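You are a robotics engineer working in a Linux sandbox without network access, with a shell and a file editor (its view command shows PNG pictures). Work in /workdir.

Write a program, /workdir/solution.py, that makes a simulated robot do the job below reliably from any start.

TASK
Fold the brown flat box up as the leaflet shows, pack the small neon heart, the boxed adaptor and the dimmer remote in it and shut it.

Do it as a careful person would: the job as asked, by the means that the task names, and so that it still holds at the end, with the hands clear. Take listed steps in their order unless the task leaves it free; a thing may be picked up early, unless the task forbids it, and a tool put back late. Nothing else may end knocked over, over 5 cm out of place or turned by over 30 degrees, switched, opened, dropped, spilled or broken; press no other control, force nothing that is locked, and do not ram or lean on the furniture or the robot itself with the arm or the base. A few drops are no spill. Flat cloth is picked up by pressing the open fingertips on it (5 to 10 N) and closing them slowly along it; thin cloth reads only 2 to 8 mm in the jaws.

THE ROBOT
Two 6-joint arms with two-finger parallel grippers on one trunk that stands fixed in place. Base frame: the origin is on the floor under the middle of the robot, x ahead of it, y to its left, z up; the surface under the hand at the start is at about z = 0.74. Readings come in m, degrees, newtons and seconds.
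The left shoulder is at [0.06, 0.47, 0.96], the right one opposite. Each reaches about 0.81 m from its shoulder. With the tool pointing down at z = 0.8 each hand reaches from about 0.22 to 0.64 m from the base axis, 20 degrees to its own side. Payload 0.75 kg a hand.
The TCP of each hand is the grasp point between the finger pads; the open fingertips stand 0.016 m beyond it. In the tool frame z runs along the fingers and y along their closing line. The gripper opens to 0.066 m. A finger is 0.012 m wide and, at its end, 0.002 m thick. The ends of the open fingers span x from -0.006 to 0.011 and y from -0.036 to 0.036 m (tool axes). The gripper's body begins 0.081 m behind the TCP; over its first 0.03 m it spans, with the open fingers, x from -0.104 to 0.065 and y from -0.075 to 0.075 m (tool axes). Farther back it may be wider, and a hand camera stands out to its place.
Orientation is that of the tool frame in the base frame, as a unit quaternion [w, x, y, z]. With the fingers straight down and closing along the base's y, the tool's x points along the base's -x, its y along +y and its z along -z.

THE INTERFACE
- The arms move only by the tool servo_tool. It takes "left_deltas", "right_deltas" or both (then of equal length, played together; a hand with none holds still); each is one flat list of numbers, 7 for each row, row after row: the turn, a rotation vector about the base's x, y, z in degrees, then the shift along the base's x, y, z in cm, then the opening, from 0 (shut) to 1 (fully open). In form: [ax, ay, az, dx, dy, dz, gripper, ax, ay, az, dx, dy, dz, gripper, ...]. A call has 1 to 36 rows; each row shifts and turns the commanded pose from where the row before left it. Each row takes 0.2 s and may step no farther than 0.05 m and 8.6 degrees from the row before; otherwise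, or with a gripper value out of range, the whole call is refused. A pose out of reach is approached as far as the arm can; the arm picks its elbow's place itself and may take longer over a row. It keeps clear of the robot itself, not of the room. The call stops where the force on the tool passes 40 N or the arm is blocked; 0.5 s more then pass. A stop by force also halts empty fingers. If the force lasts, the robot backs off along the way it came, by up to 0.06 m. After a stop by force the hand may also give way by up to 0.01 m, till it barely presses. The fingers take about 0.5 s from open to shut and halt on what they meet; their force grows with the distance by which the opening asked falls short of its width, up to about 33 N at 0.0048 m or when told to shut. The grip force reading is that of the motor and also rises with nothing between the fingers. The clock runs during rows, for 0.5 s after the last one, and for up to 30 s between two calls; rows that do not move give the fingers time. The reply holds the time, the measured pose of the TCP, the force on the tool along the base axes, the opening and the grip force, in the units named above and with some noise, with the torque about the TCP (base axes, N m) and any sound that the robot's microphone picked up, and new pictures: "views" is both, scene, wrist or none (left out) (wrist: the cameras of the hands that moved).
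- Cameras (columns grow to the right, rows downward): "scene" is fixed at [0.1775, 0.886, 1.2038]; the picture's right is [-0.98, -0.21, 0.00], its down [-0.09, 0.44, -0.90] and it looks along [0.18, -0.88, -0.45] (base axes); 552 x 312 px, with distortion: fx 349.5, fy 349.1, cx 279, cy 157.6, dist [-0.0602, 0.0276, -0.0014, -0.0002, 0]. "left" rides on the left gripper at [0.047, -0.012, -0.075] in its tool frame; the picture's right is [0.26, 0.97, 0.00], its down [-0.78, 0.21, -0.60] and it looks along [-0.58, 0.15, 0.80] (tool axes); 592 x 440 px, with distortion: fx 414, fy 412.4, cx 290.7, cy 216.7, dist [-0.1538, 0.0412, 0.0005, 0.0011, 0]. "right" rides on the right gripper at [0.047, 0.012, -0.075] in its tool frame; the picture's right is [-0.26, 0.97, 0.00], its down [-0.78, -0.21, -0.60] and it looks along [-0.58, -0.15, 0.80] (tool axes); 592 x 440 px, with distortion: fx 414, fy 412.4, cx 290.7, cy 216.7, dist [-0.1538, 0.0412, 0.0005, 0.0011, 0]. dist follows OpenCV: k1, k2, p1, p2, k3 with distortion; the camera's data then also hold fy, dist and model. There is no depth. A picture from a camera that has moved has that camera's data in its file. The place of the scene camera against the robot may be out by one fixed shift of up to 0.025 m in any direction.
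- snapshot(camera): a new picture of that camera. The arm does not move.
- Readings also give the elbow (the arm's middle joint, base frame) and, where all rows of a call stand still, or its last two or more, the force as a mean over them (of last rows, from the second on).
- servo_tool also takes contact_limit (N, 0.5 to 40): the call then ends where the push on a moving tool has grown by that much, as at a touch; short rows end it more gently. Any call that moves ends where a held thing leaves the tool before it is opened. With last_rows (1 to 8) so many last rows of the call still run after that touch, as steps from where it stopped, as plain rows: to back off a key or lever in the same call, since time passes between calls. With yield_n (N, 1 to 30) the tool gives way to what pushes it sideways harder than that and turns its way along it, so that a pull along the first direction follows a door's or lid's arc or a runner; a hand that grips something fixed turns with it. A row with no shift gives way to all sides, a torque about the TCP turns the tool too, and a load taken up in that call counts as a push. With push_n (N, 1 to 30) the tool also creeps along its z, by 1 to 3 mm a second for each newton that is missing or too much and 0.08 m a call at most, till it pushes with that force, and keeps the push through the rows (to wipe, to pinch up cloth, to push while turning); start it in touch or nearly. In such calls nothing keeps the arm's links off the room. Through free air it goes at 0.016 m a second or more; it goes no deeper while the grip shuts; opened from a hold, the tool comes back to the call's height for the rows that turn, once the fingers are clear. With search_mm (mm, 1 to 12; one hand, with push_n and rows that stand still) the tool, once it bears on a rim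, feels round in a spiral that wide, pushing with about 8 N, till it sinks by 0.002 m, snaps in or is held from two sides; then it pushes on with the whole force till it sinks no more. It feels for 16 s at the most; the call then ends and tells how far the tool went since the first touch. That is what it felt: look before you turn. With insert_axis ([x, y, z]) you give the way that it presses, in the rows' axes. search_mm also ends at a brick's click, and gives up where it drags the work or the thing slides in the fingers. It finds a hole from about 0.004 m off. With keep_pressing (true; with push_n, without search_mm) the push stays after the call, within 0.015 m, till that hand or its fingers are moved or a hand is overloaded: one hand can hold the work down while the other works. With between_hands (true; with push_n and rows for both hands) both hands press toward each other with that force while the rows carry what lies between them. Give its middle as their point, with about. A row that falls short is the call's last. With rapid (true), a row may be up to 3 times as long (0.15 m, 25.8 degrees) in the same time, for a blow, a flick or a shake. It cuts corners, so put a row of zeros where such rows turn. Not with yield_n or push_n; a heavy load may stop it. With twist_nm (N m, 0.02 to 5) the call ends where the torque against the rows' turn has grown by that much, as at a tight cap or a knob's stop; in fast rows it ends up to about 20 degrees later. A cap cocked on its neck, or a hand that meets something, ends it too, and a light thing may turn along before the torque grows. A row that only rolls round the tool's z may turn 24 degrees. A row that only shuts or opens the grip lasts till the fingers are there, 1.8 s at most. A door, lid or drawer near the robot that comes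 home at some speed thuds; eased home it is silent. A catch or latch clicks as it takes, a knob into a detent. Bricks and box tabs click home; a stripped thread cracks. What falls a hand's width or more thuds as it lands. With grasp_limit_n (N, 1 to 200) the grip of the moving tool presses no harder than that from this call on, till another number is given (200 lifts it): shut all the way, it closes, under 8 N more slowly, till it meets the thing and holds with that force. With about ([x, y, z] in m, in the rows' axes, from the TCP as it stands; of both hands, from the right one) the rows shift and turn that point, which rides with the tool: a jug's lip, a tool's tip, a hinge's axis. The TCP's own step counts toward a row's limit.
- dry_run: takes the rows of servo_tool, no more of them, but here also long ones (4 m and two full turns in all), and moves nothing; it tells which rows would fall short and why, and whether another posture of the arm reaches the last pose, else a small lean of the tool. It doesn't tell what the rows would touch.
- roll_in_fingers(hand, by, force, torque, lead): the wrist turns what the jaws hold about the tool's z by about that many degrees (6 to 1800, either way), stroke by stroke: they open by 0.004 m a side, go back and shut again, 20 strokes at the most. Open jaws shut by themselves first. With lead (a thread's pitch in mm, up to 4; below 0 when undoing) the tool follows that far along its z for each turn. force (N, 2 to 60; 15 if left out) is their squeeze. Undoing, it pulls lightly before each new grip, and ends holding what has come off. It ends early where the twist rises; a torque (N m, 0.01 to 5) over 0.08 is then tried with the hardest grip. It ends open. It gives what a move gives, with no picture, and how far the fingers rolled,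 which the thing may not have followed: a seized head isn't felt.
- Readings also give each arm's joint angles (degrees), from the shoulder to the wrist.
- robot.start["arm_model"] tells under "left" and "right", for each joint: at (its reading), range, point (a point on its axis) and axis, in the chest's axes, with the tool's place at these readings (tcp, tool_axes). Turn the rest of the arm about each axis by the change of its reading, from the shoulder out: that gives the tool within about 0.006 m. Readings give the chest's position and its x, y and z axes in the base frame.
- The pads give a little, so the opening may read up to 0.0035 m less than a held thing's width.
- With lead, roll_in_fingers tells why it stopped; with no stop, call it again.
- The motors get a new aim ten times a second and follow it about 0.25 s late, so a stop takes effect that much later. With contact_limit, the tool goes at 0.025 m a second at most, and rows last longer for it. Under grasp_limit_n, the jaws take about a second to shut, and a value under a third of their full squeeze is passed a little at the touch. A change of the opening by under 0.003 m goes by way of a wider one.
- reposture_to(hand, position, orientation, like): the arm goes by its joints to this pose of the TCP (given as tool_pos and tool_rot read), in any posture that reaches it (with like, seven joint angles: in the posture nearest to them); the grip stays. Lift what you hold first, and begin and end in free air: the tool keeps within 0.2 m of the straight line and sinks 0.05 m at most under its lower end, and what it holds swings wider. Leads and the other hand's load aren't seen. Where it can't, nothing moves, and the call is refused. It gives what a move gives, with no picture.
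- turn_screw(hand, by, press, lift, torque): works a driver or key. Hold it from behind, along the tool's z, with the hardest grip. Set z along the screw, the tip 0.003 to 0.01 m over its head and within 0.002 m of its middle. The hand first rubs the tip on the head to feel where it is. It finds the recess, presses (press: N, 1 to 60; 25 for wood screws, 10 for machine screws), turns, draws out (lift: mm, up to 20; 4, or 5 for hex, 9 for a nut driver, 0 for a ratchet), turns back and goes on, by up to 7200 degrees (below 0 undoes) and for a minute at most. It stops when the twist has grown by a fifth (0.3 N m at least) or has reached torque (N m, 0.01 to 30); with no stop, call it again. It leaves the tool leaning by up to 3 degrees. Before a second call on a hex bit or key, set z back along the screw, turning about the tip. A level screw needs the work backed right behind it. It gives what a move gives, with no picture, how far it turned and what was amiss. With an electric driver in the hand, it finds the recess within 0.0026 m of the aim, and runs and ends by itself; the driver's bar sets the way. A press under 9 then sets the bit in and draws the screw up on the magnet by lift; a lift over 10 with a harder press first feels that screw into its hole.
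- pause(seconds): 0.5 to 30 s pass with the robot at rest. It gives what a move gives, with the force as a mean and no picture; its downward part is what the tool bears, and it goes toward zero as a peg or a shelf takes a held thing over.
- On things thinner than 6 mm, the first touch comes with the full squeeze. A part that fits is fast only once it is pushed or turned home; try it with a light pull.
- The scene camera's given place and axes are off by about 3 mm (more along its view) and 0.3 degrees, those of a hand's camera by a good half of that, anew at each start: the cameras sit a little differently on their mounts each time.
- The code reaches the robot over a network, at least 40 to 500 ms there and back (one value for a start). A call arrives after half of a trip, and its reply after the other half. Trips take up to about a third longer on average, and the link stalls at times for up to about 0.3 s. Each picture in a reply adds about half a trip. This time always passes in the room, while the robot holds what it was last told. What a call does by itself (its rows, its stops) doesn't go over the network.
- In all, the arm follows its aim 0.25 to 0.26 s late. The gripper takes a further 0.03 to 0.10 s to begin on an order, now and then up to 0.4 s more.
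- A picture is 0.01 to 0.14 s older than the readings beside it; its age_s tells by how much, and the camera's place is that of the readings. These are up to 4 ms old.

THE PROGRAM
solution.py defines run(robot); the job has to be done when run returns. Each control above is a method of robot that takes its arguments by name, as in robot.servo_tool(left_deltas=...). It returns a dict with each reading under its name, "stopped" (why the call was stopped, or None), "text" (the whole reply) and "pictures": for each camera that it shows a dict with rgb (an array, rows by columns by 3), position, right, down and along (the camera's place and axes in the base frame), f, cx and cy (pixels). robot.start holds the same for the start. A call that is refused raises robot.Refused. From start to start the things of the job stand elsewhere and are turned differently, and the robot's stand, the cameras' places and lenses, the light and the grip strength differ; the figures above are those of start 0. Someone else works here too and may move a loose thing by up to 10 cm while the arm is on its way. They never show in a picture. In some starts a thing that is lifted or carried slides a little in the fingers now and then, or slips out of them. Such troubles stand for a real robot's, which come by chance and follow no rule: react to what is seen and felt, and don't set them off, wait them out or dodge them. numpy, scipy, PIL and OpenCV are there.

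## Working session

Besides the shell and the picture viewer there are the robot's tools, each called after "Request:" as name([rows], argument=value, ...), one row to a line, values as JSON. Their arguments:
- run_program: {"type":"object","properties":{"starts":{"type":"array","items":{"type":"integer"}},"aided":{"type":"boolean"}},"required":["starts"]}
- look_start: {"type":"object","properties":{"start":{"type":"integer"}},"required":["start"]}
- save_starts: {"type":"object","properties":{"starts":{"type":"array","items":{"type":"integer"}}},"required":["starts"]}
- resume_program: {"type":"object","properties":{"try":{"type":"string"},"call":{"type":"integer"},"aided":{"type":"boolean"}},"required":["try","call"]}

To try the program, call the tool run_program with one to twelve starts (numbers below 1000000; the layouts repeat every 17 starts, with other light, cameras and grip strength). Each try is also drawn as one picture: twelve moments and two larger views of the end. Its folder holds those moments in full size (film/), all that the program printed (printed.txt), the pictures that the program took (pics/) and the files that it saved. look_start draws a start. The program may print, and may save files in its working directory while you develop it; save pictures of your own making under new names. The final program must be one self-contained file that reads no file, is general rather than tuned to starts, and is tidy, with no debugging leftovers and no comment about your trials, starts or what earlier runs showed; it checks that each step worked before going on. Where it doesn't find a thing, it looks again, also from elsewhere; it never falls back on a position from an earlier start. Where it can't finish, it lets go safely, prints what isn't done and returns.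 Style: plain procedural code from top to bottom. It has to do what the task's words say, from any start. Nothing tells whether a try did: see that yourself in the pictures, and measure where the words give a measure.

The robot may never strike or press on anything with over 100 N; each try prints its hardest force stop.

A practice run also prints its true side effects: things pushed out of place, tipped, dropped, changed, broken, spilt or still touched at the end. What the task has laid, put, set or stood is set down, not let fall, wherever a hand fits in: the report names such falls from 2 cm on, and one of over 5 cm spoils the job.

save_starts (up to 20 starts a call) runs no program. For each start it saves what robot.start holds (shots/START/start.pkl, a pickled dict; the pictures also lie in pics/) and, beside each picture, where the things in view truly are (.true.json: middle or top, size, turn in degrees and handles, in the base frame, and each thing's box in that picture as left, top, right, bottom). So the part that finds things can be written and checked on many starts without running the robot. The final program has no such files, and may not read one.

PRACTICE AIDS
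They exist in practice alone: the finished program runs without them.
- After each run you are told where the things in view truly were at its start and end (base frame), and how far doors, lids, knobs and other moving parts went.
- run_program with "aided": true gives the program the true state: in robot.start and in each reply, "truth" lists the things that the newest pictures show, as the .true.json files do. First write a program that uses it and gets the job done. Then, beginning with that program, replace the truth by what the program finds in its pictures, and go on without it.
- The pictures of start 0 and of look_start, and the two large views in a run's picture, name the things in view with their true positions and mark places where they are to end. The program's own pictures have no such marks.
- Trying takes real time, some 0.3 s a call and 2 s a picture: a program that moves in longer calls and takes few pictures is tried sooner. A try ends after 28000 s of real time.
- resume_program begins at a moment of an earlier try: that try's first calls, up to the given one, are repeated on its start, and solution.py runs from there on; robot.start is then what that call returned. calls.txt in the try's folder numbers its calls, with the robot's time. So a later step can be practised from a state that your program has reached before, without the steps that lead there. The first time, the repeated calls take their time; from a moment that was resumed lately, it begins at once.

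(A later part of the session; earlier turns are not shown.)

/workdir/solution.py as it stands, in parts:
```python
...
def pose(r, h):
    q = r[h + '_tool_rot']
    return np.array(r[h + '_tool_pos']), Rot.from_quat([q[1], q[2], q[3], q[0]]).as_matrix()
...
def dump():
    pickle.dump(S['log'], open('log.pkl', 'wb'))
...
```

```bash
cd /workdir; mkdir -p src; cat > src/10_head.py <<'EOF'
"""Fold a flat mailer box, pack three things in it and shut it."""
import cv2
import numpy as np
from scipy.ndimage import map_coordinates
from scipy.spatial.transform import Rotation

MM = 0.001
HANDS = ('left', 'right')
UP = np.array([0., 0., 1.])
W = {}  # all that the program knows: readings, arm states and the estimate of the box


def unit(v):
    v = np.asarray(v, float)
    return v / np.linalg.norm(v)


def turn(axis, degrees):
    return spin(unit(axis) * np.radians(degrees))


def spin(vector):
    return cv2.Rodrigues(np.asarray(vector, float))[0]


def unspin(matrix):
    return Rotation.from_matrix(matrix).as_rotvec()


def sin(degrees):
    return np.sin(np.radians(degrees))


def cos(degrees):
    return np.cos(np.radians(degrees))

EOF
cat > src/20_model.py <<'EOF'

# ---------------------------------------------------------------- the box
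# Box frame: origin on the table under the middle of the floor panel, v towards the lid, u across.
# Each panel: parent, a point on its crease, the crease's axis and the flat outline (mm).

CARD = 3.0
HALF_U, HALF_V, WALL = 96.5, 81.7, 53.0


def mirrored(half):
    return half + [(-u, v) for u, v in reversed(half)]


def make_panels():
    panels = {
        'floor': (None, (0, 0), (1, 0), mirrored([(96.5, -81.7), (96.5, 81.7)])),
        'front': ('floor', (0, -81.7), (-1, 0), mirrored([(96.5, -134.7), (96.5, -81.7)])),
        'top': ('front', (0, -134.7), (-1, 0), mirrored([(93.3, -141.6), (93.6, -134.7)])),
        'inner': ('top', (0, -141.6), (-1, 0), mirrored([
            (35.5, -192.8), (36.5, -195.8), (69, -195.8), (70, -192.8), (91, -192.8), (93.3, -141.6)])),
        'back': ('floor', (0, 81.7), (1, 0), mirrored([(96.5, 81.7), (96.5, 134.7)])),
        'lid': ('back', (0, 134.7), (1, 0), mirrored([(92.2, 134.7), (92.2, 287.5)])),
        'flap': ('lid', (0, 287.5), (1, 0), mirrored([(87.5, 287.5), (75.6, 333)]))}
    ear = [(99, 78.3), (147.8, 78.3), (147.8, 118.5), (137.8, 138.4), (99, 138.4)]
    wing = [(92.2, 140), (97.9, 141.1), (113, 151.5), (126.3, 169.8), (137.1, 190.8), (137.1, 264), (92.2, 281.8)]
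    side = [(96.5, -78.3), (149.7, -78.3), (149.7, 78.3), (96.5, 78.3)]
    for s, tag in ((1, '+'), (-1, '-')):
        panels['side' + tag] = ('floor', (96.5 * s, 0), (0, -s), [(u * s, v) for u, v in side][::s])
        panels['front ear' + tag] = ('side' + tag, (0, -78.3), (-1, 0), [(u * s, -v) for u, v in ear][::-s])
        panels['back ear' + tag] = ('side' + tag, (0, 78.3), (1, 0), [(u * s, v) for u, v in ear][::s])
        panels['wing' + tag] = ('lid', (92.2 * s, 0), (0, -s), [(u * s, v) for u, v in wing][::s])
    return panels


PANELS = make_panels()
CREASES = list(PANELS)[1:]
SLOTS = [[(u, -77.6), (u, -72.8), (u + 37, -72.8), (u + 37, -77.6)] for u in (34.8, -71.8)]

# Layout of the estimate: box x, y, yaw, table height; for each hand its joints' zero errors
# and its camera's mounting error; the creases' angles; the play of the arm in one picture.
BOX = slice(0, 4)
ZEROS = {'left': slice(4, 10), 'right': slice(16, 22)}
MOUNT = {'left': slice(10, 16), 'right': slice(22, 28)}
ANGLE = {name: 28 + i for i, name in enumerate(CREASES)}
PLAY = slice(28 + len(CREASES), 34 + len(CREASES))
SIZE = PLAY.stop


def box_frame(x=None):
    x = W['x'] if x is None else x
    return np.array([x[0], x[1], x[3]]), spin([0, 0, x[2]])


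def at(u, v, w):
    """The place in the room of a point given in mm in the box frame."""
    origin, axes = box_frame()
    return origin + axes @ np.array([u, v, w]) * MM


def along(u, v, w):
    """The direction in the room of a direction in the box frame."""
    return box_frame()[1] @ unit([u, v, w])


def panel_frames(x):
    """For each panel the rigid motion (matrix, shift) from flat coordinates (m) to the room."""
    origin, axes = box_frame(x)
    frames = {'floor': (axes, origin)}
    for name in CREASES:
        parent, point, axis, _ = PANELS[name]
        pivot = np.array([*point, CARD / 2]) * MM
        fold = spin(np.array([*axis, 0]) * x[ANGLE[name]])
        matrix, shift = frames[parent]
        frames[name] = (matrix @ fold, shift + matrix @ (pivot - fold @ pivot))
    return frames

EOF
cat > src/30_arms.py <<'EOF'

# ---------------------------------------------------------------- the arms

JOINTS = [0, 1, 3, 4, 5, 6]
OPENING = 0.066
TIP = np.array([0.005, 0., 0.0155])  # middle between the fingers' ends, in the tool frame
SAG = np.radians([0., -0.3, 1.0, 0., -0.45, 0.])  # how far the joints rest from their aim
STICK = np.radians([0.22, 0.8, 0.55, 0.1, 0.25, 0.35])  # how far they trail it through friction


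def read_pose(hand):
    reading = W['reading']
    w, x, y, z = reading[hand + '_tool_rot']
    return np.array(reading[hand + '_tool_pos']), Rotation.from_quat([x, y, z, w]).as_matrix()


def set_up_arms(start):
    chest, axes = np.array(start['chest position']), np.array(start['chest axes'])
    for hand in HANDS:
        model = start['arm_model'][hand]
        joint_axes = np.array(model['axis'])[JOINTS] @ axes
        W[hand] = {
            'home': np.radians(model['at'])[JOINTS], 'range': np.radians(model['range'])[JOINTS],
            'points': chest + np.array(model['point'])[JOINTS] @ axes,
            'axes': joint_axes / np.linalg.norm(joint_axes, axis=1)[:, None],
            'tcp': chest + np.array(model['tcp']) @ axes,
            'tool': Rotation.from_matrix((np.array(model['tool_axes']) @ axes).T).as_matrix(),
            'aim': read_pose(hand), 'lead': np.zeros(6), 'grip': 1.0}


def forward(hand, q):
    """The TCP's place, the tool's axes and the Jacobian at joint angles q."""
    arm = W[hand]
    matrix, shift, points, axes = np.eye(3), np.zeros(3), [], []
    for point, axis, angle in zip(arm['points'], arm['axes'], q - arm['home']):
        points.append(matrix @ point + shift)
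        axes.append(matrix @ axis)
        step = spin(axes[-1] * angle)
        matrix, shift = step @ matrix, step @ (shift - points[-1]) + points[-1]
    tcp = matrix @ arm['tcp'] + shift
    return tcp, matrix @ arm['tool'], np.vstack([np.cross(axes, tcp - np.array(points)).T, np.array(axes).T])


def inverse(hand, tcp, axes, q):
    """Joint angles near q that reach a pose, and by how much (m) they miss it."""
    weight = np.array([1, 1, 1, 0.1, 0.1, 0.1])
    low, high = W[hand]['range'].T
    for _ in range(40):
        place, tool, jacobian = forward(hand, q)
        miss = np.r_[tcp - place, unspin(axes @ tool.T)] * weight
        if np.linalg.norm(miss) < 3e-5:
            break
        jacobian = jacobian * weight[:, None]
        step = np.linalg.solve(jacobian.T @ jacobian + 1e-5 * np.eye(6), jacobian.T @ miss)
        q = np.clip(q + step * min(1, 0.3 / np.abs(step).max()), low + 0.02, high - 0.02)
    return q, np.linalg.norm(miss)


def motor_angles(hand):
    """The joint readings, refined with the finer reading of the tool's pose."""
    q = np.radians(W['reading'][hand + '_joint angles'])[JOINTS]
    place, tool, jacobian = forward(hand, q)
    tcp, axes = read_pose(hand)
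    weight = np.array([1, 1, 1, 0.1, 0.1, 0.1])
    jacobian = jacobian * weight[:, None]
    miss = np.r_[tcp - place, unspin(axes @ tool.T)] * weight
    return q + np.linalg.solve(jacobian.T @ jacobian + 3e-3 * np.eye(6), jacobian.T @ miss)


def tip_pose(hand):
    """Where the fingers' ends truly are, and the tool's true axes."""
    tcp, axes, _ = forward(hand, motor_angles(hand) + W['x'][ZEROS[hand]])
    return tcp + axes @ TIP, axes


def width(hand):
    return W['reading'][hand + '_gripper_width']


def tool_axes(pointing, closing):
    """Tool axes with the fingers along 'pointing' and their closing line near 'closing'."""
    z = unit(pointing)
    x = unit(np.cross(closing, z))
    return np.column_stack([x, np.cross(z, x), z])


def stop(place, axes, gap=None, speed=150, press=None):
    """One waypoint: the tips' place, the tool's axes, the opening (mm), the speed to it (mm/s)
    and an overreach (m) that the soft arm turns into a push."""
    return {'place': np.array(place), 'axes': axes, 'gap': gap, 'speed': speed,
            'press': np.zeros(3) if press is None else np.array(press)}


def plan(hand, stops):
    """Cut a path into rows: the motors' angles and the opening for each."""
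    arm = W[hand]
    zeros = W['x'][ZEROS[hand]]
    q = arm.get('goal', motor_angles(hand)) + zeros
    tcp, axes, _ = forward(hand, q)
    place, grip, rows = tcp + axes @ TIP, arm['grip'], []
    for point in stops:
        target = point['place'] + point['press']
        swing = unspin(point['axes'] @ axes.T)
        new_grip = grip if point['gap'] is None else min(1.0, point['gap'] * MM / OPENING)
        pace = point['speed'] * MM * 0.2
        count = int(np.ceil(max(np.linalg.norm(target - place) / pace, np.linalg.norm(swing) / min(0.11, pace * 12),
                                abs(new_grip - grip) / 0.5, 0.5) - 1e-3))
        for t in np.arange(1, count + 1) / count:
            tool = spin(swing * t) @ axes
            q, miss = inverse(hand, place + (target - place) * t - tool @ TIP, tool, q)
            if miss > 0.004:
                print('DEBUG out of reach', hand, round(miss, 4), np.degrees(q).round())
            rows.append((q - zeros, grip + (new_grip - grip) * t))
        place, axes, grip = target, point['axes'], new_grip
    return rows


def deltas(hand, rows):
    """Turn planned rows into servo_tool's rows, leading each joint by its sag and friction."""
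    arm = W[hand]
    before, out = arm.get('goal', motor_angles(hand)), []
    for q, grip in rows:
        arm['lead'] = np.clip(arm['lead'] + 6 * (q - before), -STICK, STICK)
        tcp, axes, _ = forward(hand, q + arm['lead'] - SAG)
        shift, swing = tcp - arm['aim'][0], unspin(axes @ arm['aim'][1].T)
        part = min(1, 0.049 / max(np.linalg.norm(shift), 1e-9), np.radians(8.5) / max(np.linalg.norm(swing), 1e-9))
        arm['aim'] = (arm['aim'][0] + shift * part, spin(swing * part) @ arm['aim'][1])
        out += [*np.degrees(swing * part), *(shift * part * 100), grip]
        before, arm['goal'], arm['grip'] = q, q, grip
    return [float(value) for value in out]


def move(left=(), right=(), free=(), **options):
    """Play a path with one hand or both. The hands named in 'free' end in free air,
    so what they miss their goal by is taken as an error of the aim."""
    paths = {hand: plan(hand, stops) for hand, stops in zip(HANDS, (left, right)) if len(stops)}
    count = max(len(rows) for rows in paths.values())
    for first in range(0, count, 36):
        span = range(first, min(count, first + 36))
        rows = {hand + '_deltas': deltas(hand, [path[min(i, len(path) - 1)] for i in span])
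                for hand, path in paths.items()}
        W['reading'] = W['robot'].servo_tool(**rows, **options)
        debug_call(paths)
        if W['reading']['stopped'] or 'out of reach' in W['reading']['text']:
            for hand in paths:
                W[hand].update(aim=read_pose(hand), goal=motor_angles(hand), lead=SAG.copy())
            return False
    for hand in free:
        learn_aim(hand)
    return True


def learn_aim(hand):
    arm = W[hand]
    q = motor_angles(hand)
    tcp, axes, _ = forward(hand, q + arm['lead'] - SAG)
    arm.update(aim=(tcp, axes), goal=q)


def go(hand, *stops, free=True, **options):
    return move(**{hand: stops}, free=[hand] if free else [], **options)


def settle(hand, place, axes, gap=None, within=1.0, speed=150):
    """Go to a pose in free air and correct till the tips are within so many mm of it."""
    for _ in range(5):
        go(hand, stop(place, axes, gap, speed))
        if np.linalg.norm(tip_pose(hand)[0] - place) < within * MM:
            break

EOF
cat > src/40_see.py <<'EOF'

# ---------------------------------------------------------------- seeing the box

CAMERA_PLACE = np.array([0.047, -0.0125, -0.0754])
CAMERA_AXES = Rotation.from_matrix([[0.255, -0.776, -0.577], [0.967, 0.205, 0.151], [0., -0.596, 0.803]]).as_matrix()


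def set_up_estimate():
    W['x'] = np.zeros(SIZE)
    W['x'][3] = 0.74
    spread = np.full(SIZE, 1e-4)
    spread[BOX] = 0.03, 0.03, 0.1, 0.001
    for hand in HANDS:
        spread[ZEROS[hand]] = np.radians([0.6, 0.5, 0.6, 1.0, 2.5, 2.5])
        spread[MOUNT[hand]] = [0.001] * 3 + [0.003] * 3
    W['P'] = np.diag(spread ** 2)


def doubt(index, spread):
    """Widen the estimate's spread of some values, as after a thing was touched."""
    index = np.arange(SIZE)[index]
    W['P'][index, index] += np.square(spread)


def take_picture(hand):
    """A hand camera's picture together with the arm's state."""
    picture = dict(W['robot'].snapshot(camera=hand)['pictures'][hand])
    picture.update(hand=hand, q=motor_angles(hand), width=width(hand))
    debug_picture(picture)
    return picture


def camera_pose(picture, x):
    """The camera's place and axes, and their derivative (shift, turn) by the estimate."""
    hand = picture['hand']
    flip = np.diag([1, 1 if hand == 'left' else -1, 1])
    tcp, axes, jacobian = forward(hand, picture['q'] + x[ZEROS[hand]] + x[PLAY])
    mount = x[MOUNT[hand]]
    place = tcp + axes @ (flip @ CAMERA_PLACE + mount[:3])
    view = axes @ spin(mount[3:]) @ flip @ CAMERA_AXES @ np.diag([flip[1, 1], 1, 1])
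    slope = np.zeros((6, SIZE))
    jacobian[:3] += np.cross(jacobian[3:].T, place - tcp).T
    slope[:, ZEROS[hand]] = slope[:, PLAY] = jacobian
    slope[:, MOUNT[hand]] = np.kron(np.eye(2), axes)
    return place, view, slope


def project(picture, place, view, points):
    """Pixels of points, and whether they lie in the picture."""
    local = (points - place) @ view
    depth = np.maximum(local[..., 2], 1e-3)
    a, b = local[..., 0] / depth, local[..., 1] / depth
    k1, k2, p1, p2 = picture['dist'][:4]
    r2 = a * a + b * b
    bend = 1 + k1 * r2 + k2 * r2 * r2
    column = picture['f'] * (a * bend + 2 * p1 * a * b + p2 * (r2 + 2 * a * a)) + picture['cx']
    row = picture['fy'] * (b * bend + p1 * (r2 + 2 * b * b) + 2 * p2 * a * b) + picture['cy']
    rows, columns = picture['rgb'].shape[:2]
    seen = (local[..., 2] > 0.02) & (r2 < 1.5) & (column > 2) & (column < columns - 3) & (row > 2) & (row < rows - 3)
    return np.stack([column, row], -1), seen


def flat_edges():
    """Points along the flat blank's outline, with the outline's direction at them (m)."""
    outlines = [np.array(panel[3], float) for panel in PANELS.values()]
    points, ways = [], []
    for outline in outlines + [np.array(slot) for slot in SLOTS]:
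        for a, b in zip(outline, np.roll(outline, -1, 0)):
            count = max(1, int(np.linalg.norm(b - a) / 4))
            way = unit(b - a)
            for t in (np.arange(count) + 0.5) / count:
                point = a + (b - a) * t
                beside = point + 4 * np.array([way[1], -way[0]])
                covered = any(cv2.pointPolygonTest(o.astype('f4'), beside, False) >= 0 for o in outlines)
                if not covered or not any(outline is o for o in outlines):
                    points.append([*point, CARD])
                    ways.append([*way, 0])
    return np.array(points) * MM, np.array(ways)


FLAT_POINTS, FLAT_WAYS = flat_edges()


def brownness(rgb):
    rgb = cv2.GaussianBlur(rgb.astype('f4'), (0, 0), 0.7)
    return 0.3 * rgb[..., 0] + 0.7 * rgb[..., 1] - rgb[..., 2]


def robot_mask(rgb):
    """Pixels on or next to the black parts of the robot."""
    dark = (cv2.GaussianBlur(rgb.max(2), (0, 0), 1) < 60).astype('u1')
    return cv2.dilate(cv2.morphologyEx(dark, cv2.MORPH_OPEN, np.ones((7, 7))), np.ones((9, 9))).astype('f4')


def sample(image, pixels, outside):
    return map_coordinates(image, [pixels[..., 1], pixels[..., 0]], order=1, cval=outside)


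def fit_flat(picture):
    """Correct the estimate by the flat blank's outline in one picture."""
    W['x'][PLAY] = 0
    W['P'][PLAY] = W['P'][:, PLAY] = 0
    doubt(PLAY, np.radians(0.07))
    brown, mask = brownness(picture['rgb']), robot_mask(picture['rgb'])
    prior, firmness = W['x'], np.linalg.inv(W['P'])
    x = prior.copy()
    for reach in (40, 40, 30, 20, 12, 8, 5, 3, 3):
        place, view, slope = camera_pose(picture, x)
        origin, axes = box_frame(x)
        points = origin + FLAT_POINTS @ axes.T
        pixels, seen = project(picture, place, view, points)
        gradient = np.stack([project(picture, place, view, points + e * 1e-5)[0] - pixels for e in np.eye(3)], -1) / 1e-5
        way = np.einsum('nij,nj->ni', gradient, FLAT_WAYS @ axes.T)
        normal = np.c_[-way[:, 1], way[:, 0]] / (np.linalg.norm(way, axis=1)[:, None] + 1e-9)
        steps = np.arange(-reach - 1.5, reach + 1.6, 0.5)
        line = pixels[:, None] + normal[:, None] * steps[:, None]
        profile = sample(brown, line, np.nan)
        drop = np.nan_to_num(profile[:, :-6] - profile[:, 6:]) * (sample(mask, line[:, 3:-3], 1) < 0.01)
        steps = steps[3:-3]
        best = np.argmax((drop * np.exp(-(steps / (1.5 * reach)) ** 2))[:, 1:-1], 1) + 1
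        a, b, c = (drop[np.arange(len(best)), best + k] for k in (-1, 0, 1))
        offset = steps[best] + 0.5 * np.clip(0.5 * (a - c) / (a - 2 * b + c - 1e-9), -1, 1)
        seen &= sample(mask, pixels, 1) < 0.01
        good = seen & (b > 10)
        pull = np.einsum('ni,nij->nj', normal, gradient)[good]
        rows = -np.c_[pull, np.cross(points[good] - place, pull)] @ slope
        rows[:, [0, 1, 3]] = pull
        rows[:, 2] = np.cross(points[good] - origin, pull)[:, 2]
        offset, step, noise = offset[good], np.zeros(SIZE), max(0.6, reach / 6)
        for k in range(6):
            weight = 1 / (1 + ((offset - rows @ step) / (noise * (1 + 8 / (1 + k * k)))) ** 2) / (3 * noise) ** 2
            total = firmness + rows.T @ (rows * weight[:, None])
            step = np.linalg.solve(total, rows.T @ (weight * offset) + firmness @ (prior - x))
        x = x + step
    share = np.sum(np.abs(offset - rows @ step) < 1.2) / max(seen.sum(), 1)
    print('DEBUG flat', picture['hand'], seen.sum(), round(share, 2), x[BOX], np.degrees(x[ZEROS[picture['hand']]]))
    if share < 0.6 or seen.sum() < 40:
        return False
    W['x'], W['P'] = x, np.linalg.inv(total)
    return True

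EOF
cat > dev/debug.py <<'EOF'

import pickle, base64, zlib, time
np.set_printoptions(precision=3, suppress=True, linewidth=200)
DBG = {'calls': 0, 'pics': [], 'truth': {}, 'quiet': False}
SHORT = {'left side': 'side-', 'right side': 'side+', 'front wall': 'front', 'back wall': 'back', 'wall top': 'top', 'inner wall': 'inner',
         'left front ear': 'front ear-', 'right front ear': 'front ear+', 'left back ear': 'back ear-', 'right back ear': 'back ear+',
         'lid': 'lid', 'lid flap': 'flap', 'left lid wing': 'wing-', 'right lid wing': 'wing+'}


def wrap(robot):
    def proxy(name):
        def call(**k):
            if name != 'dry_run':
                DBG['calls'] += 1
            r = getattr(robot, name)(**k)
            if 'truth' in r:
                DBG['truth_now'] = things(r)
                DBG['truth'].update(things(r))
            return r
        return staticmethod(call)
    if 'truth' in robot.start:
        DBG['truth'].update(things(robot.start))
    return type('R', (), dict({n: proxy(n) for n in ('servo_tool', 'snapshot', 'pause', 'dry_run', 'reposture_to')}, start=robot.start, Refused=robot.Refused))


def things(r):
    t = r['truth']
    t = t['things'] if isinstance(t, dict) else t
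    return {SHORT.get(a['name'].replace('brown flat box ', ''), a['name']): a for a in t}


def in_box(p):
    o, A = box_frame()
    return A.T @ (p - o) * 1000


def debug_call(paths):
    r = W['reading']
    if DBG['quiet'] and not r['stopped']:
        return
    s = '#%d t%.0f' % (DBG['calls'], r['clock'])
    for h in paths:
        p, A = tip_pose(h)
        g, B, _ = forward(h, W[h]['goal'] + W['x'][ZEROS[h]])
        R = box_frame()[1].T
        s += ' %s %s e%s F%s w%.1f' % (h[0], in_box(p).round(1), (R @ (p - g - B @ TIP) * 1000).round(1), (R @ r[h + '_force']).round(0), width(h) * 1000)
    extra = [l for l in r['text'].split('\n') if not l.startswith(('left_', 'right_', 'clock', 'chest', 'left joints', 'right joints'))]
    print(s, *extra)


def debug_picture(picture):
    n = len(DBG['pics'])
    DBG['pics'].append(n)
    with open('pic_%03d.pkl' % DBG['calls'], 'wb') as f:
        pickle.dump(dict(picture=picture, W={k: v for k, v in W.items() if k != 'robot'}, truth=DBG.get('truth_now')), f)


def tell(tag='', cam='scene'):
    W['robot'].snapshot(camera=cam)
    t = DBG.get('truth_now', {})
    b = t.get('brown flat box')
    print('TRUE #%d' % DBG['calls'], tag, b and (b['centre'], b['yaw'], b['tilt']), {k: v['now'] for k, v in t.items() if abs(v.get('now', 0)) > 0.5})


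def true_box():
    t = DBG['truth_now']
    if 'brown flat box' in t:
        b = t['brown flat box']
        return np.array([b['centre'][0], b['centre'][1], np.radians(b['yaw'])])


def checkpoint(tag):
    print('CHECKPOINT', tag, DBG['calls'])
    with open('ck_%s.pkl' % tag, 'wb') as f:
        pickle.dump(({k: v for k, v in W.items() if k != 'robot'}, DBG['calls']), f)


def restore(robot):
    state, DBG['calls'] = pickle.loads(zlib.decompress(base64.b64decode(RESUME)))
    W.update(state)
    W['robot'] = wrap(robot)

EOF
cat > dev/build.py <<'EOF'
"""build.py main.py [checkpoint.pkl]: dev build of solution.py"""
import sys, glob, base64, zlib, pickle
t = ''.join(open(f).read() for f in sorted(glob.glob('src/[1-8]*.py'))) + open('dev/debug.py').read()
if len(sys.argv) > 2:
    s, n = pickle.load(open(sys.argv[2], 'rb')); s['reading'] = {k: v for k, v in s['reading'].items() if k != 'pictures'}
    t += 'RESUME = %r\n' % base64.b64encode(zlib.compress(pickle.dumps((s, n)))).decode(); print('resume at call', n)
else: t += 'RESUME = None\n'
open('dev/lib.py', 'w').write(t)
t += open(sys.argv[1]).read()
open('solution.py', 'w').write(t); compile(t, 's', 'exec')
EOF
cat > dev/e3.py <<'EOF'
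def begin(robot):
    W['robot'] = wrap(robot); W['reading'] = robot.start
    set_up_estimate(); set_up_arms(robot.start)
    b = DBG['truth']['brown flat box']
    W['x'][:3] = b['centre'][0], b['centre'][1], np.radians(b['yaw'])
    W['P'][:3, :3] = np.diag([0.0005, 0.0005, 0.005]) ** 2
    T = tool_axes
    go('right', stop([0.33, -0.25, 1.0], T([0, 0, -1], [0, 1, 0])))
    for p, z, y in [((-40, 120, 250), (-.4, 0, -1), (0, 1, 0)), ((0, 130, 150), (0, 0, -1), (1, 0, 0)), ((-60, 60, 110), (0.2, -0.2, -1), (0.5, 1, 0)), ((-60, 60, 130), (0, 0, -1), (-0.6, 1, 0))]:
        settle('left', at(*p), T(along(*z), along(*y)), within=5)
        fit_flat(take_picture('left'))
    go('left', stop([0.33, 0.35, 1.0], T([0, 0, -1], [0, 1, 0])))
    for p, z, y in [((-40, -160, 200), (0, 0.1, -1), (-1, 0.3, 0)), ((-90, -120, 150), (0, 0.2, -1), (0, 1, 0)), ((0, -140, 100), (0, 0.4, -1), (-1, 0, 0))]:
        settle('right', at(*p), T(along(*z), along(*y)), within=5)
        fit_flat(take_picture('right'))
    print(W['x'], np.sqrt(np.diag(W['P'])))
    checkpoint('cal')
def run(robot):
    begin(robot)
EOF
python3 dev/build.py dev/e3.py
```

```text
(no output)
```

Request:
run_program(starts=[4], aided=true)

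```text
start 4: the program ran to its end; ended at 27 s after 18 calls; force stops 0; side effects: none; picture: runs/006_start4/film.png
truly, at the start (base frame, m): brown flat box middle [0.391, 0.135, 0.741], turned -10.0 degrees; small neon heart middle [0.578, -0.184, 0.749], turned 95.0 degrees; brown flat box inside top [0.391, 0.137, 0.743], turned -10.0 degrees; boxed adaptor middle [0.445, -0.15, 0.752], turned -106.0 degrees; dimmer remote middle [0.322, -0.143, 0.748], turned -102.0 degrees; slotted deck middle [0.475, -0.35, 0.773], turned -90.0 degrees; brown flat box left side middle [0.27, 0.156, 0.741], turned to 0.0 degrees (shut 90.0, open 0.0); pink light bar middle [0.34, -0.355, 0.749], turned -90.0 degrees; deck rest middle [0.475, -0.35, 0.75], turned -90.0 degrees; brown flat box left front ear middle [0.252, 0.05, 0.741], turned to -0.0 degrees (shut 90.0, open 0.0); brown flat box front wall middle [0.373, 0.028, 0.741], turned to -0.0 degrees (shut 90.0, open 0.0); green light bar middle [0.295, -0.355, 0.749], turned -90.0 degrees; brown flat box wall top middle [0.368, -0.001, 0.741], turned to -0.0 degrees (shut 90.0, open 0.0); brown flat box left back ear middle [0.288, 0.262, 0.741], turned to 0.0 degrees (shut 90.0, open 0.0); brown flat box back wall middle [0.409, 0.242, 0.741], turned to -0.0 degrees (shut 90.0, open 0.0); blue light bar middle [0.25, -0.355, 0.749], turned -90.0 degrees
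truly, at the end (base frame, m): brown flat box middle [0.391, 0.135, 0.741], turned -10.0 degrees; small neon heart middle [0.578, -0.184, 0.749], turned 95.0 degrees; brown flat box inside top [0.391, 0.137, 0.743], turned -10.0 degrees; boxed adaptor middle [0.445, -0.15, 0.752], turned -106.0 degrees; dimmer remote middle [0.322, -0.143, 0.748], turned -102.0 degrees; brown flat box wall top middle [0.368, -0.001, 0.741], turned to -0.0 degrees (shut 90.0, open 0.0); brown flat box inner wall middle [0.363, -0.03, 0.741], turned to -0.0 degrees (shut 90.0, open 0.0); brown flat box front wall middle [0.373, 0.028, 0.741], turned to -0.0 degrees (shut 90.0, open 0.0); brown flat box right front ear middle [0.494, 0.009, 0.741], turned to -0.0 degrees (shut 90.0, open 0.0); brown flat box left front ear middle [0.252, 0.05, 0.741], turned to -0.0 degrees (shut 90.0, open 0.0); brown flat box right side middle [0.512, 0.115, 0.741], turned to 0.0 degrees (shut 90.0, open 0.0); brown flat box left side middle [0.27, 0.156, 0.741], turned to 0.0 degrees (shut 90.0, open 0.0); brown flat box back wall middle [0.409, 0.242, 0.741], turned to -0.0 degrees (shut 90.0, open 0.0); brown flat box left lid wing middle [0.316, 0.366, 0.741], turned to 0.0 degrees (shut 90.0, open 0.0); brown flat box lid middle [0.426, 0.343, 0.741], turned to 0.0 degrees (shut 90.0, open 0.0); brown flat box right back ear middle [0.53, 0.221, 0.741], turned to 0.0 degrees (shut 90.0, open 0.0)
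truly, parts that move: brown flat box left side turns from 90 (shut) to 0 (open) degrees: 0 at the start, 0 to 0 on the way, 0 at the end; brown flat box left front ear turns from 90 (shut) to 0 (open) degrees: -0 at the start, -0 to -0 on the way, -0 at the end; brown flat box front wall turns from 90 (shut) to 0 (open) degrees: -0 at the start, -0 to -0 on the way, -0 at the end; brown flat box wall top turns from 90 (shut) to 0 (open) degrees: -0 at the start, -0 to -0 on the way, -0 at the end; brown flat box left back ear turns from 90 (shut) to 0 (open) degrees: 0 at the start, 0 to 0 on the way, 0 at the end; brown flat box back wall turns from 90 (shut) to 0 (open) degrees: -0 at the start, -0 to -0 on the way, -0 at the end; brown flat box lid turns from 90 (shut) to 0 (open) degrees: 0 at the start, 0 to 0 on the way, 0 at the end; brown flat box left lid wing turns from 90 (shut) to 0 (open) degrees: 0 at the start, 0 to 0 on the way, 0 at the end
#1 t1 r [   8.6 -387.9  264.8] e[1.8 1.8 4.8] F[3. 2. 1.] w66.0
#2 t3 l [-39.  118.3 251.3] e[ 1.  -1.7  1.3] F[-4.  2. -1.] w66.0
DEBUG flat left 210 0.98 [ 0.391  0.135 -0.175  0.74 ] [ 0.254 -0.074  0.056  0.157 -1.569 -1.819]
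#4 t7 l [ -1.1 130.3 152.4] e[-1.1  0.3  2.4] F[ 4. -2. -0.] w66.0
DEBUG flat left 222 0.97 [ 0.391  0.135 -0.176  0.74 ] [ 0.433 -0.587  0.721  0.178 -1.927 -1.897]
#6 t10 l [-59.8  60.6 110.4] e[0.2 0.6 0.4] F[ 4. -2. -0.] w66.0
DEBUG flat left 115 0.97 [ 0.391  0.135 -0.175  0.74 ] [ 0.52  -0.628  0.641  0.119 -1.905 -1.689]
#8 t13 l [-61.3  60.4 126.4] e[-1.3  0.4 -3.6] F[-3.  2.  0.] w66.0
DEBUG flat left 161 0.97 [ 0.391  0.135 -0.173  0.74 ] [ 0.503 -0.722  0.844  0.255 -2.062 -1.644]
#10 t15 l [-95.  200.  264.8] e[ 2.5 -1.6  4.9] F[-1. -0. -2.] w66.0
#11 t18 r [ -41.6 -161.1  191.3] e[-1.6 -1.1 -8.7] F[-2. -5. -1.] w66.0
#12 t19 r [ -38.6 -158.7  200.4] e[1.4 1.3 0.4] F[3. 6. 1.] w66.0
DEBUG flat right 277 0.96 [ 0.391  0.135 -0.173  0.74 ] [-0.14   0.133 -0.049  0.292  0.33   0.176]
#14 t22 r [ -91.4 -123.   145.3] e[-1.4 -3.  -4.7] F[1. 1. 1.] w66.0
#15 t23 r [ -90.4 -120.3  151. ] e[-0.4 -0.3  1. ] F[ 1.  4. -1.] w66.0
DEBUG flat right 165 0.97 [ 0.391  0.135 -0.173  0.74 ] [-0.228  0.113 -0.028  0.436  0.382  0.141]
#17 t27 r [  -0.4 -141.   101. ] e[-0.4 -1.   1. ] F[-0.  1.  2.] w66.0
DEBUG flat right 281 0.96 [ 0.391  0.135 -0.173  0.74 ] [-0.181  0.151 -0.339  0.415  0.636  0.126]
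[ 0.391  0.135 -0.173  0.74   0.009 -0.013  0.014  0.004 -0.035 -0.029 -0.001  0.    -0.    -0.001 -0.     0.    -0.003  0.003 -0.006  0.007  0.011  0.002 -0.    -0.001  0.001  0.001 -0.     0.
  0.     0.     0.     0.     0.     0.     0.     0.     0.     0.     0.     0.     0.     0.     0.     0.    -0.001 -0.    -0.001 -0.001] [0.    0.    0.003 0.001 0.002 0.003 0.004 0.002 0.004 0.005 0.    0.001 0.001 0.002 0.001 0.003 0.002 0.003 0.005 0.002 0.004 0.006 0.001 0.001 0.001 0.002 0.002 0.003 0.    0.    0.    0.    0.
 0.    0.    0.    0.    0.    0.    0.    0.    0.    0.001 0.001 0.001 0.001 0.001 0.001]
CHECKPOINT cal 18
```

```bash
cd /workdir; cat > dev/e4.py <<'EOF'
T = tool_axes
def crease(name):
    fr = panel_frames(W['x']); parent, point, axis, _ = PANELS[name]
    M, s = fr[parent]
    pivot = s + M @ np.array([*point, CARD / 2]) * MM; ax = M @ [*axis, 0.]; n = M[:, 2]
    return pivot, ax, np.cross(n, ax) * -1, n
def run(robot):
    restore(robot)
    A = T(along(0, 0.9, -1), along(-1, 0, 0))
    settle('right', at(0, -65, 20), A, 40, 3)
    go('right', stop(at(0, -65, 5), A, speed=40, press=-UP * 0.012), free=False)
    def fin(u, w, tilt, gap=66, v=30, **k):
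        A = T(along(-sin(tilt), 0, -cos(tilt)), along(-1, 0, 0))
        return stop(at(u, v, w) + A[:, 1] * gap / 2 * MM, A, gap, **k)
    go('left', fin(160, 100, 20))
    s = fin(158, 10, 20); settle('left', s['place'], s['axes'], within=2)
    go('left', fin(158, -3, 20, speed=30), free=False)
    go('left', fin(143, -2, 20, speed=20), free=False); tell('pushed')
    for a in (10, 20, 30, 45):
        go('left', fin(96.5 + 46 * cos(a), 46 * sin(a), 20, speed=20), free=False); tell(a)
    take_picture('left')
    go('left', fin(165, 30, 20, speed=30), free=False); tell('released')
EOF
python3 dev/build.py dev/e4.py runs/006_start4/ck_cal.pkl
```

```text
resume at call 18
```

Request:
resume_program(try="006_start4", call=18, aided=true)

```text
start 4: the program ran to its end; ended at 88 s after 23 calls; force stops 0; side effects: order box is still touched; picture: runs/007_start4/film.png
truly, at the start (base frame, m): brown flat box middle [0.391, 0.135, 0.741], turned -10.0 degrees; small neon heart middle [0.578, -0.184, 0.749], turned 95.0 degrees; brown flat box inside top [0.391, 0.137, 0.743], turned -10.0 degrees; boxed adaptor middle [0.445, -0.15, 0.752], turned -106.0 degrees; dimmer remote middle [0.322, -0.143, 0.748], turned -102.0 degrees; slotted deck middle [0.475, -0.35, 0.773], turned -90.0 degrees; brown flat box left side middle [0.27, 0.156, 0.741], turned to 0.0 degrees (shut 90.0, open 0.0); pink light bar middle [0.34, -0.355, 0.749], turned -90.0 degrees; deck rest middle [0.475, -0.35, 0.75], turned -90.0 degrees; brown flat box left front ear middle [0.252, 0.05, 0.741], turned to -0.0 degrees (shut 90.0, open 0.0); brown flat box front wall middle [0.373, 0.028, 0.741], turned to -0.0 degrees (shut 90.0, open 0.0); green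 light bar middle [0.295, -0.355, 0.749], turned -90.0 degrees; brown flat box wall top middle [0.368, -0.001, 0.741], turned to -0.0 degrees (shut 90.0, open 0.0); brown flat box left back ear middle [0.288, 0.262, 0.741], turned to 0.0 degrees (shut 90.0, open 0.0); brown flat box back wall middle [0.409, 0.242, 0.741], turned to -0.0 degrees (shut 90.0, open 0.0); blue light bar middle [0.25, -0.355, 0.749], turned -90.0 degrees
truly, at the end (base frame, m): brown flat box middle [0.395, 0.142, 0.741], turned -10.0 degrees; small neon heart middle [0.578, -0.184, 0.749], turned 95.0 degrees; brown flat box inside top [0.395, 0.144, 0.743], turned -10.0 degrees; boxed adaptor middle [0.445, -0.15, 0.752], turned -106.0 degrees; dimmer remote middle [0.322, -0.143, 0.748], turned -102.0 degrees; brown flat box front wall middle [0.376, 0.036, 0.741], turned to 0.0 degrees (shut 90.0, open 0.0); brown flat box wall top middle [0.371, 0.006, 0.742], turned to -0.0 degrees (shut 90.0, open 0.0); brown flat box inner wall middle [0.366, -0.023, 0.742], turned to -0.0 degrees (shut 90.0, open 0.0); brown flat box right front ear middle [0.497, 0.016, 0.742], turned to 0.0 degrees (shut 90.0, open 0.0); brown flat box left front ear middle [0.255, 0.057, 0.742], turned to 0.0 degrees (shut 90.0, open 0.0); brown flat box right side middle [0.516, 0.122, 0.741], turned to 0.0 degrees (shut 90.0, open 0.0); brown flat box left side middle [0.273, 0.163, 0.742], turned to 0.0 degrees (shut 90.0, open 0.0); brown flat box back wall middle [0.413, 0.249, 0.741], turned to 0.0 degrees (shut 90.0, open 0.0); brown flat box right back ear middle [0.534, 0.228, 0.742], turned to 0.0 degrees (shut 90.0, open 0.0); brown flat box left back ear middle [0.292, 0.269, 0.742], turned to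 0.0 degrees (shut 90.0, open 0.0); leaflet middle [0.694, 0.244, 0.873], turned -87.0 degrees
truly, parts that move: brown flat box left side turns from 90 (shut) to 0 (open) degrees: 0 at the start, 0 to 0 on the way, 0 at the end; brown flat box left front ear turns from 90 (shut) to 0 (open) degrees: -0 at the start, -0 to -0 on the way, 0 at the end; brown flat box front wall turns from 90 (shut) to 0 (open) degrees: -0 at the start, -0 to -0 on the way, 0 at the end; brown flat box wall top turns from 90 (shut) to 0 (open) degrees: -0 at the start, -0 to -0 on the way, -0 at the end; brown flat box left back ear turns from 90 (shut) to 0 (open) degrees: 0 at the start, 0 to 0 on the way, 0 at the end; brown flat box back wall turns from 90 (shut) to 0 (open) degrees: -0 at the start, -0 to -0 on the way, 0 at the end; brown flat box lid turns from 90 (shut) to 0 (open) degrees: 0 at the start, 0 to 0 on the way, 0 at the end; brown flat box left lid wing turns from 90 (shut) to 0 (open) degrees: 0 at the start, 0 to 0 on the way, 0 at the end
 reach left 0.0634 [ 33.  69.   3.   9. 125. 117.]
DEBUG out of reach left 0.0673 [ 33.  69.   3.   9. 125. 117.]
DEBUG out of reach left 0.0712 [ 33.  69.   3.  10. 125. 117.]
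DEBUG out of reach left 0.0752 [ 33.  69.   3.  10. 125. 117.]
DEBUG out of reach left 0.0791 [ 33.  69.   3.  10. 125. 117.]
DEBUG out of reach left 0.083 [ 33.  69.   3.  10. 125. 117.]
DEBUG out of reach left 0.087 [ 33.  69.   3.  10. 125. 118.]
DEBUG out of reach left 0.0909 [ 33.  69.   3.  10. 125. 118.]
DEBUG out of reach left 0.0949 [ 33.  69.   3.  10. 125. 118.]
DEBUG out of reach left 0.0988 [ 33.  69.   3.  10. 125. 118.]
DEBUG out of reach left 0.1028 [ 33.  69.   3.  10. 125. 118.]
DEBUG out of reach left 0.1067 [ 33.  69.   3.  10. 125. 118.]
DEBUG out of reach left 0.1107 [ 33.  69.   3.  10. 125. 118.]
DEBUG out of reach left 0.1146 [ 33.  69.   3.  10. 125. 118.]
DEBUG out of reach left 0.1186 [ 33.  69.   3.  10. 125. 118.]
#37 t86 l [ 86.1  33.3 165.7] e[ 1.1 -0.9  4.2] F[ 5. -1.  0.] w66.0
TRUE #38 45 ([0.394, 0.142, 0.741], -10.0, 0) {}
DEBUG out of reach left 0.0183 [ 33.  66.  13.   9. 118. 116.]
DEBUG out of reach left 0.0273 [ 33.  66.  14.   9. 117. 116.]
DEBUG out of reach left 0.0325 [ 33.  66.  17.   9. 115. 115.]
DEBUG out of reach left 0.0361 [ 33.  65.  19.   8. 113. 115.]
DEBUG out of reach left 0.0407 [ 33.  64.  20.   8. 112. 115.]
DEBUG out of reach left 0.0459 [ 33.  64.  20.   8. 112. 115.]
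DEBUG out of reach left 0.0511 [ 33.  64.  20.   8. 111. 115.]
DEBUG out of reach left 0.0563 [ 32.  64.  20.   8. 111. 114.]
DEBUG out of reach left 0.0615 [ 32.  64.  20.   8. 110. 114.]
DEBUG out of reach left 0.0667 [ 32.  64.  20.   8. 110. 114.]
DEBUG out of reach left 0.072 [ 32.  64.  20.   8. 109. 114.]
DEBUG out of reach left 0.0772 [ 32.  64.  20.   8. 109. 114.]
DEBUG out of reach left 0.0825 [ 32.  64.  20.   8. 108. 114.]
DEBUG out of reach left 0.0878 [ 32.  64.  20.   8. 108. 113.]
DEBUG out of reach left 0.0931 [ 32.  64.  20.   8. 107. 113.]
DEBUG out of reach left 0.0984 [ 32.  64.  20.   8. 107. 113.]
DEBUG out of reach left 0.1037 [ 32.  64.  20.   7. 106. 113.]
DEBUG out of reach left 0.1091 [ 32.  64.  20.   7. 106. 113.]
DEBUG out of reach left 0.1144 [ 32.  64.  20.   7. 105. 113.]
#40 t87 l [ 89.6  31.6 180.5] e[-33.9  -4.   65.2] F[-2.  2. -0.] w66.0 left hand out of reach, approached as far as the arm can: row 2 (row 2: the arm is stretched; short by 0.005 m and 0.0 degrees)
TRUE #41 released ([0.395, 0.142, 0.741], -10.0, 0) {}
```

```bash
cd /workdir; python3 - <<'EOF'
s=open('src/30_arms.py').read()
s=s.replace("""                print('DEBUG out of reach', hand, round(miss, 4), np.degrees(q).round())
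""","""                raise Trouble(f'the {hand} hand cannot reach {target.round(3)}')
""")
open('src/30_arms.py','w').write(s)
s=open('src/10_head.py').read()
s=s.replace("""

def unit(v)""","""

class Trouble(Exception):
    \"\"\"A step that cannot be done.\"\"\"


def unit(v)""")
open('src/10_head.py','w').write(s)
EOF
cat > dev/e4.py <<'EOF'
T = tool_axes
def run(robot):
    restore(robot)
    A = T(along(0, 0.9, -1), along(-1, 0, 0))
    settle('right', at(0, -65, 20), A, 40, 3)
    go('right', stop(at(0, -65, 5), A, speed=40, press=-UP * 0.012), free=False)
    def fin(u, w, tilt, gap=66, v=30, **k):
        A = T(along(sin(tilt), 0, -cos(tilt)), along(1, 0, 0))
        return stop(at(-u, v, w) + A[:, 1] * gap / 2 * MM, A, gap, **k)
    go('left', fin(160, 100, 20))
    s = fin(158, 10, 20); settle('left', s['place'], s['axes'], within=2)
    go('left', fin(158, -3, 20, speed=30), free=False)
    go('left', fin(143, -2, 20, speed=20), free=False); tell('pushed')
    for a in (10, 20, 30, 45):
        go('left', fin(96.5 + 46 * cos(a), 46 * sin(a), 20, speed=20), free=False); tell(a)
    take_picture('left')
    go('left', fin(165, 30, 20, speed=30), free=False); tell('released')
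EOF
python3 dev/build.py dev/e4.py runs/006_start4/ck_cal.pkl
```

```text
resume at call 18
```

Request:
resume_program(try="006_start4", call=18, aided=true)

```text
start 4: the program ran to its end; ended at 52 s after 22 calls; force stops 2, the hardest at 49 N; side effects: order box is still touched; picture: runs/008_start4/film.png
truly, at the start (base frame, m): brown flat box middle [0.391, 0.135, 0.741], turned -10.0 degrees; small neon heart middle [0.578, -0.184, 0.749], turned 95.0 degrees; brown flat box inside top [0.391, 0.137, 0.743], turned -10.0 degrees; boxed adaptor middle [0.445, -0.15, 0.752], turned -106.0 degrees; dimmer remote middle [0.322, -0.143, 0.748], turned -102.0 degrees; slotted deck middle [0.475, -0.35, 0.773], turned -90.0 degrees; brown flat box left side middle [0.27, 0.156, 0.741], turned to 0.0 degrees (shut 90.0, open 0.0); pink light bar middle [0.34, -0.355, 0.749], turned -90.0 degrees; deck rest middle [0.475, -0.35, 0.75], turned -90.0 degrees; brown flat box left front ear middle [0.252, 0.05, 0.741], turned to -0.0 degrees (shut 90.0, open 0.0); brown flat box front wall middle [0.373, 0.028, 0.741], turned to -0.0 degrees (shut 90.0, open 0.0); green light bar middle [0.295, -0.355, 0.749], turned -90.0 degrees; brown flat box wall top middle [0.368, -0.001, 0.741], turned to -0.0 degrees (shut 90.0, open 0.0); brown flat box left back ear middle [0.288, 0.262, 0.741], turned to 0.0 degrees (shut 90.0, open 0.0); brown flat box back wall middle [0.409, 0.242, 0.741], turned to -0.0 degrees (shut 90.0, open 0.0); blue light bar middle [0.25, -0.355, 0.749], turned -90.0 degrees
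truly, at the end (base frame, m): brown flat box middle [0.395, 0.14, 0.741], turned -10.0 degrees; small neon heart middle [0.578, -0.184, 0.749], turned 95.0 degrees; brown flat box inside top [0.395, 0.142, 0.743], turned -10.0 degrees; boxed adaptor middle [0.445, -0.15, 0.752], turned -106.0 degrees; dimmer remote middle [0.322, -0.143, 0.748], turned -102.0 degrees; brown flat box front wall middle [0.376, 0.034, 0.742], turned to 0.0 degrees (shut 90.0, open 0.0); brown flat box left side middle [0.273, 0.161, 0.742], turned to 0.0 degrees (shut 90.0, open 0.0); brown flat box wall top middle [0.371, 0.004, 0.742], turned to -0.0 degrees (shut 90.0, open 0.0); brown flat box inner wall middle [0.366, -0.025, 0.742], turned to -0.0 degrees (shut 90.0, open 0.0); brown flat box left back ear middle [0.292, 0.267, 0.742], turned to 0.0 degrees (shut 90.0, open 0.0); brown flat box left front ear middle [0.255, 0.055, 0.742], turned to 0.0 degrees (shut 90.0, open 0.0); brown flat box right front ear middle [0.498, 0.013, 0.742], turned to 0.0 degrees (shut 90.0, open 0.0); brown flat box right side middle [0.516, 0.119, 0.742], turned to 0.0 degrees (shut 90.0, open 0.0); brown flat box back wall middle [0.413, 0.247, 0.741], turned to -0.0 degrees (shut 90.0, open 0.0); brown flat box left lid wing middle [0.32, 0.371, 0.742], turned to 0.0 degrees (shut 90.0, open 0.0); brown flat box right back ear middle [0.534, 0.225, 0.742], turned to 0.0 degrees (shut 90.0, open 0.0)
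truly, parts that move: brown flat box left side turns from 90 (shut) to 0 (open) degrees: 0 at the start, 0 to 0 on the way, 0 at the end; brown flat box left front ear turns from 90 (shut) to 0 (open) degrees: -0 at the start, -0 to -0 on the way, 0 at the end; brown flat box front wall turns from 90 (shut) to 0 (open) degrees: -0 at the start, -0 to -0 on the way, 0 at the end; brown flat box wall top turns from 90 (shut) to 0 (open) degrees: -0 at the start, -0 to -0 on the way, -0 at the end; brown flat box left back ear turns from 90 (shut) to 0 (open) degrees: 0 at the start, 0 to 0 on the way, 0 at the end; brown flat box back wall turns from 90 (shut) to 0 (open) degrees: -0 at the start, -0 to -0 on the way, -0 at the end; brown flat box inner wall turns from 90 (shut) to 0 (open) degrees: -0 at the start, -0 to -0 on the way, -0 at the end; brown flat box right front ear turns from 90 (shut) to 0 (open) degrees: -0 at the start, -0 to -0 on the way, 0 at the end
r as the arm can: row 3 (row 3: the arm would meet the robot's body; short by 0.021 m and 1.0 degrees)
#23 t36 l [-127.6   32.6   40.7] e[-0.6  2.6 19.4] F[ 1. -0.  1.] w66.0 left hand out of reach, approached as far as the arm can: row 1 (row 1: the arm would meet the robot's body; short by 0.024 m and 1.0 degrees)
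#24 t37 l [-127.7   32.8   40.5] e[-0.7  2.8 19.2] F[0. 0. 2.] w66.0 left hand out of reach, approached as far as the arm can: row 1 (row 1: the arm would meet the robot's body; short by 0.023 m and 1.0 degrees)
#25 t38 l [-127.8   32.9   40.4] e[-0.8  2.9 19.1] F[ 0. -0.  1.] w66.0 left hand out of reach, approached as far as the arm can: row 1 (row 1: the arm would meet the robot's body; short by 0.023 m and 1.0 degrees)
#26 t39 l [-127.9   33.    40.2] e[-0.9  3.  18.9] F[ 1. -1.  2.] w66.0 left hand out of reach, approached as far as the arm can: row 1 (row 1: the arm would meet the robot's body; short by 0.024 m and 1.0 degrees)
#27 t40 l [-128.    33.1   40.1] e[-1.   3.1 31.8] F[-0. -2.  2.] w66.0 left hand out of reach, approached as far as the arm can: row 1 (row 1: the arm would meet the robot's body; short by 0.01 m and 1.0 degrees)
#28 t42 l [-125.6   30.8   34.8] e[-13.6   0.8  25.5] F[-0.  1.  5.] w66.0 stops so far: 1, the hardest at 49 N stopped in row 5 (left hand): the force on the tool passed its limit at 49 N (the readings are from after the stop) (hand on the robot's body); the commanded pose is now the measured one
TRUE #29 pushed ([0.395, 0.14, 0.741], -10.0, 0) {}
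#30 t44 l [-118.5   23.5   35.5] e[-7.6 -6.5 16.3] F[-0.  1.  5.] w66.0 stops so far: 2, the hardest at 49 N stopped in row 6 (left hand): the force on the tool passed its limit at 43 N (the readings are from after the stop) (hand on the robot's body); the commanded pose is now the measured one
TRUE #31 10 ([0.395, 0.14, 0.741], -10.0, 0) {}
#32 t46 l [-106.6   27.9   28.3] e[ 2.2 -2.1  1.3] F[-2.  2.  2.] w66.0 stops so far: 2, the hardest at 49 N
TRUE #33 20 ([0.395, 0.14, 0.741], -10.0, 0) {}
#34 t47 l [-101.6   28.1   39. ] e[ 3.8 -1.9  4.7] F[-0.  0. -3.] w66.0 stops so far: 2, the hardest at 49 N
TRUE #35 30 ([0.395, 0.14, 0.741], -10.0, 0) {}
#36 t49 l [-95.1  27.2  47.3] e[ 3.  -2.8  3.5] F[-0.  0. -2.] w66.0 stops so far: 2, the hardest at 49 N
TRUE #37 45 ([0.395, 0.14, 0.741], -10.0, 0) {}
#39 t52 l [-130.2   28.4   46. ] e[ 3.8 -1.6  4.7] F[ 2. -2. -2.] w66.0 stops so far: 2, the hardest at 49 N
TRUE #40 released ([0.395, 0.14, 0.741], -10.0, 0) {}
```

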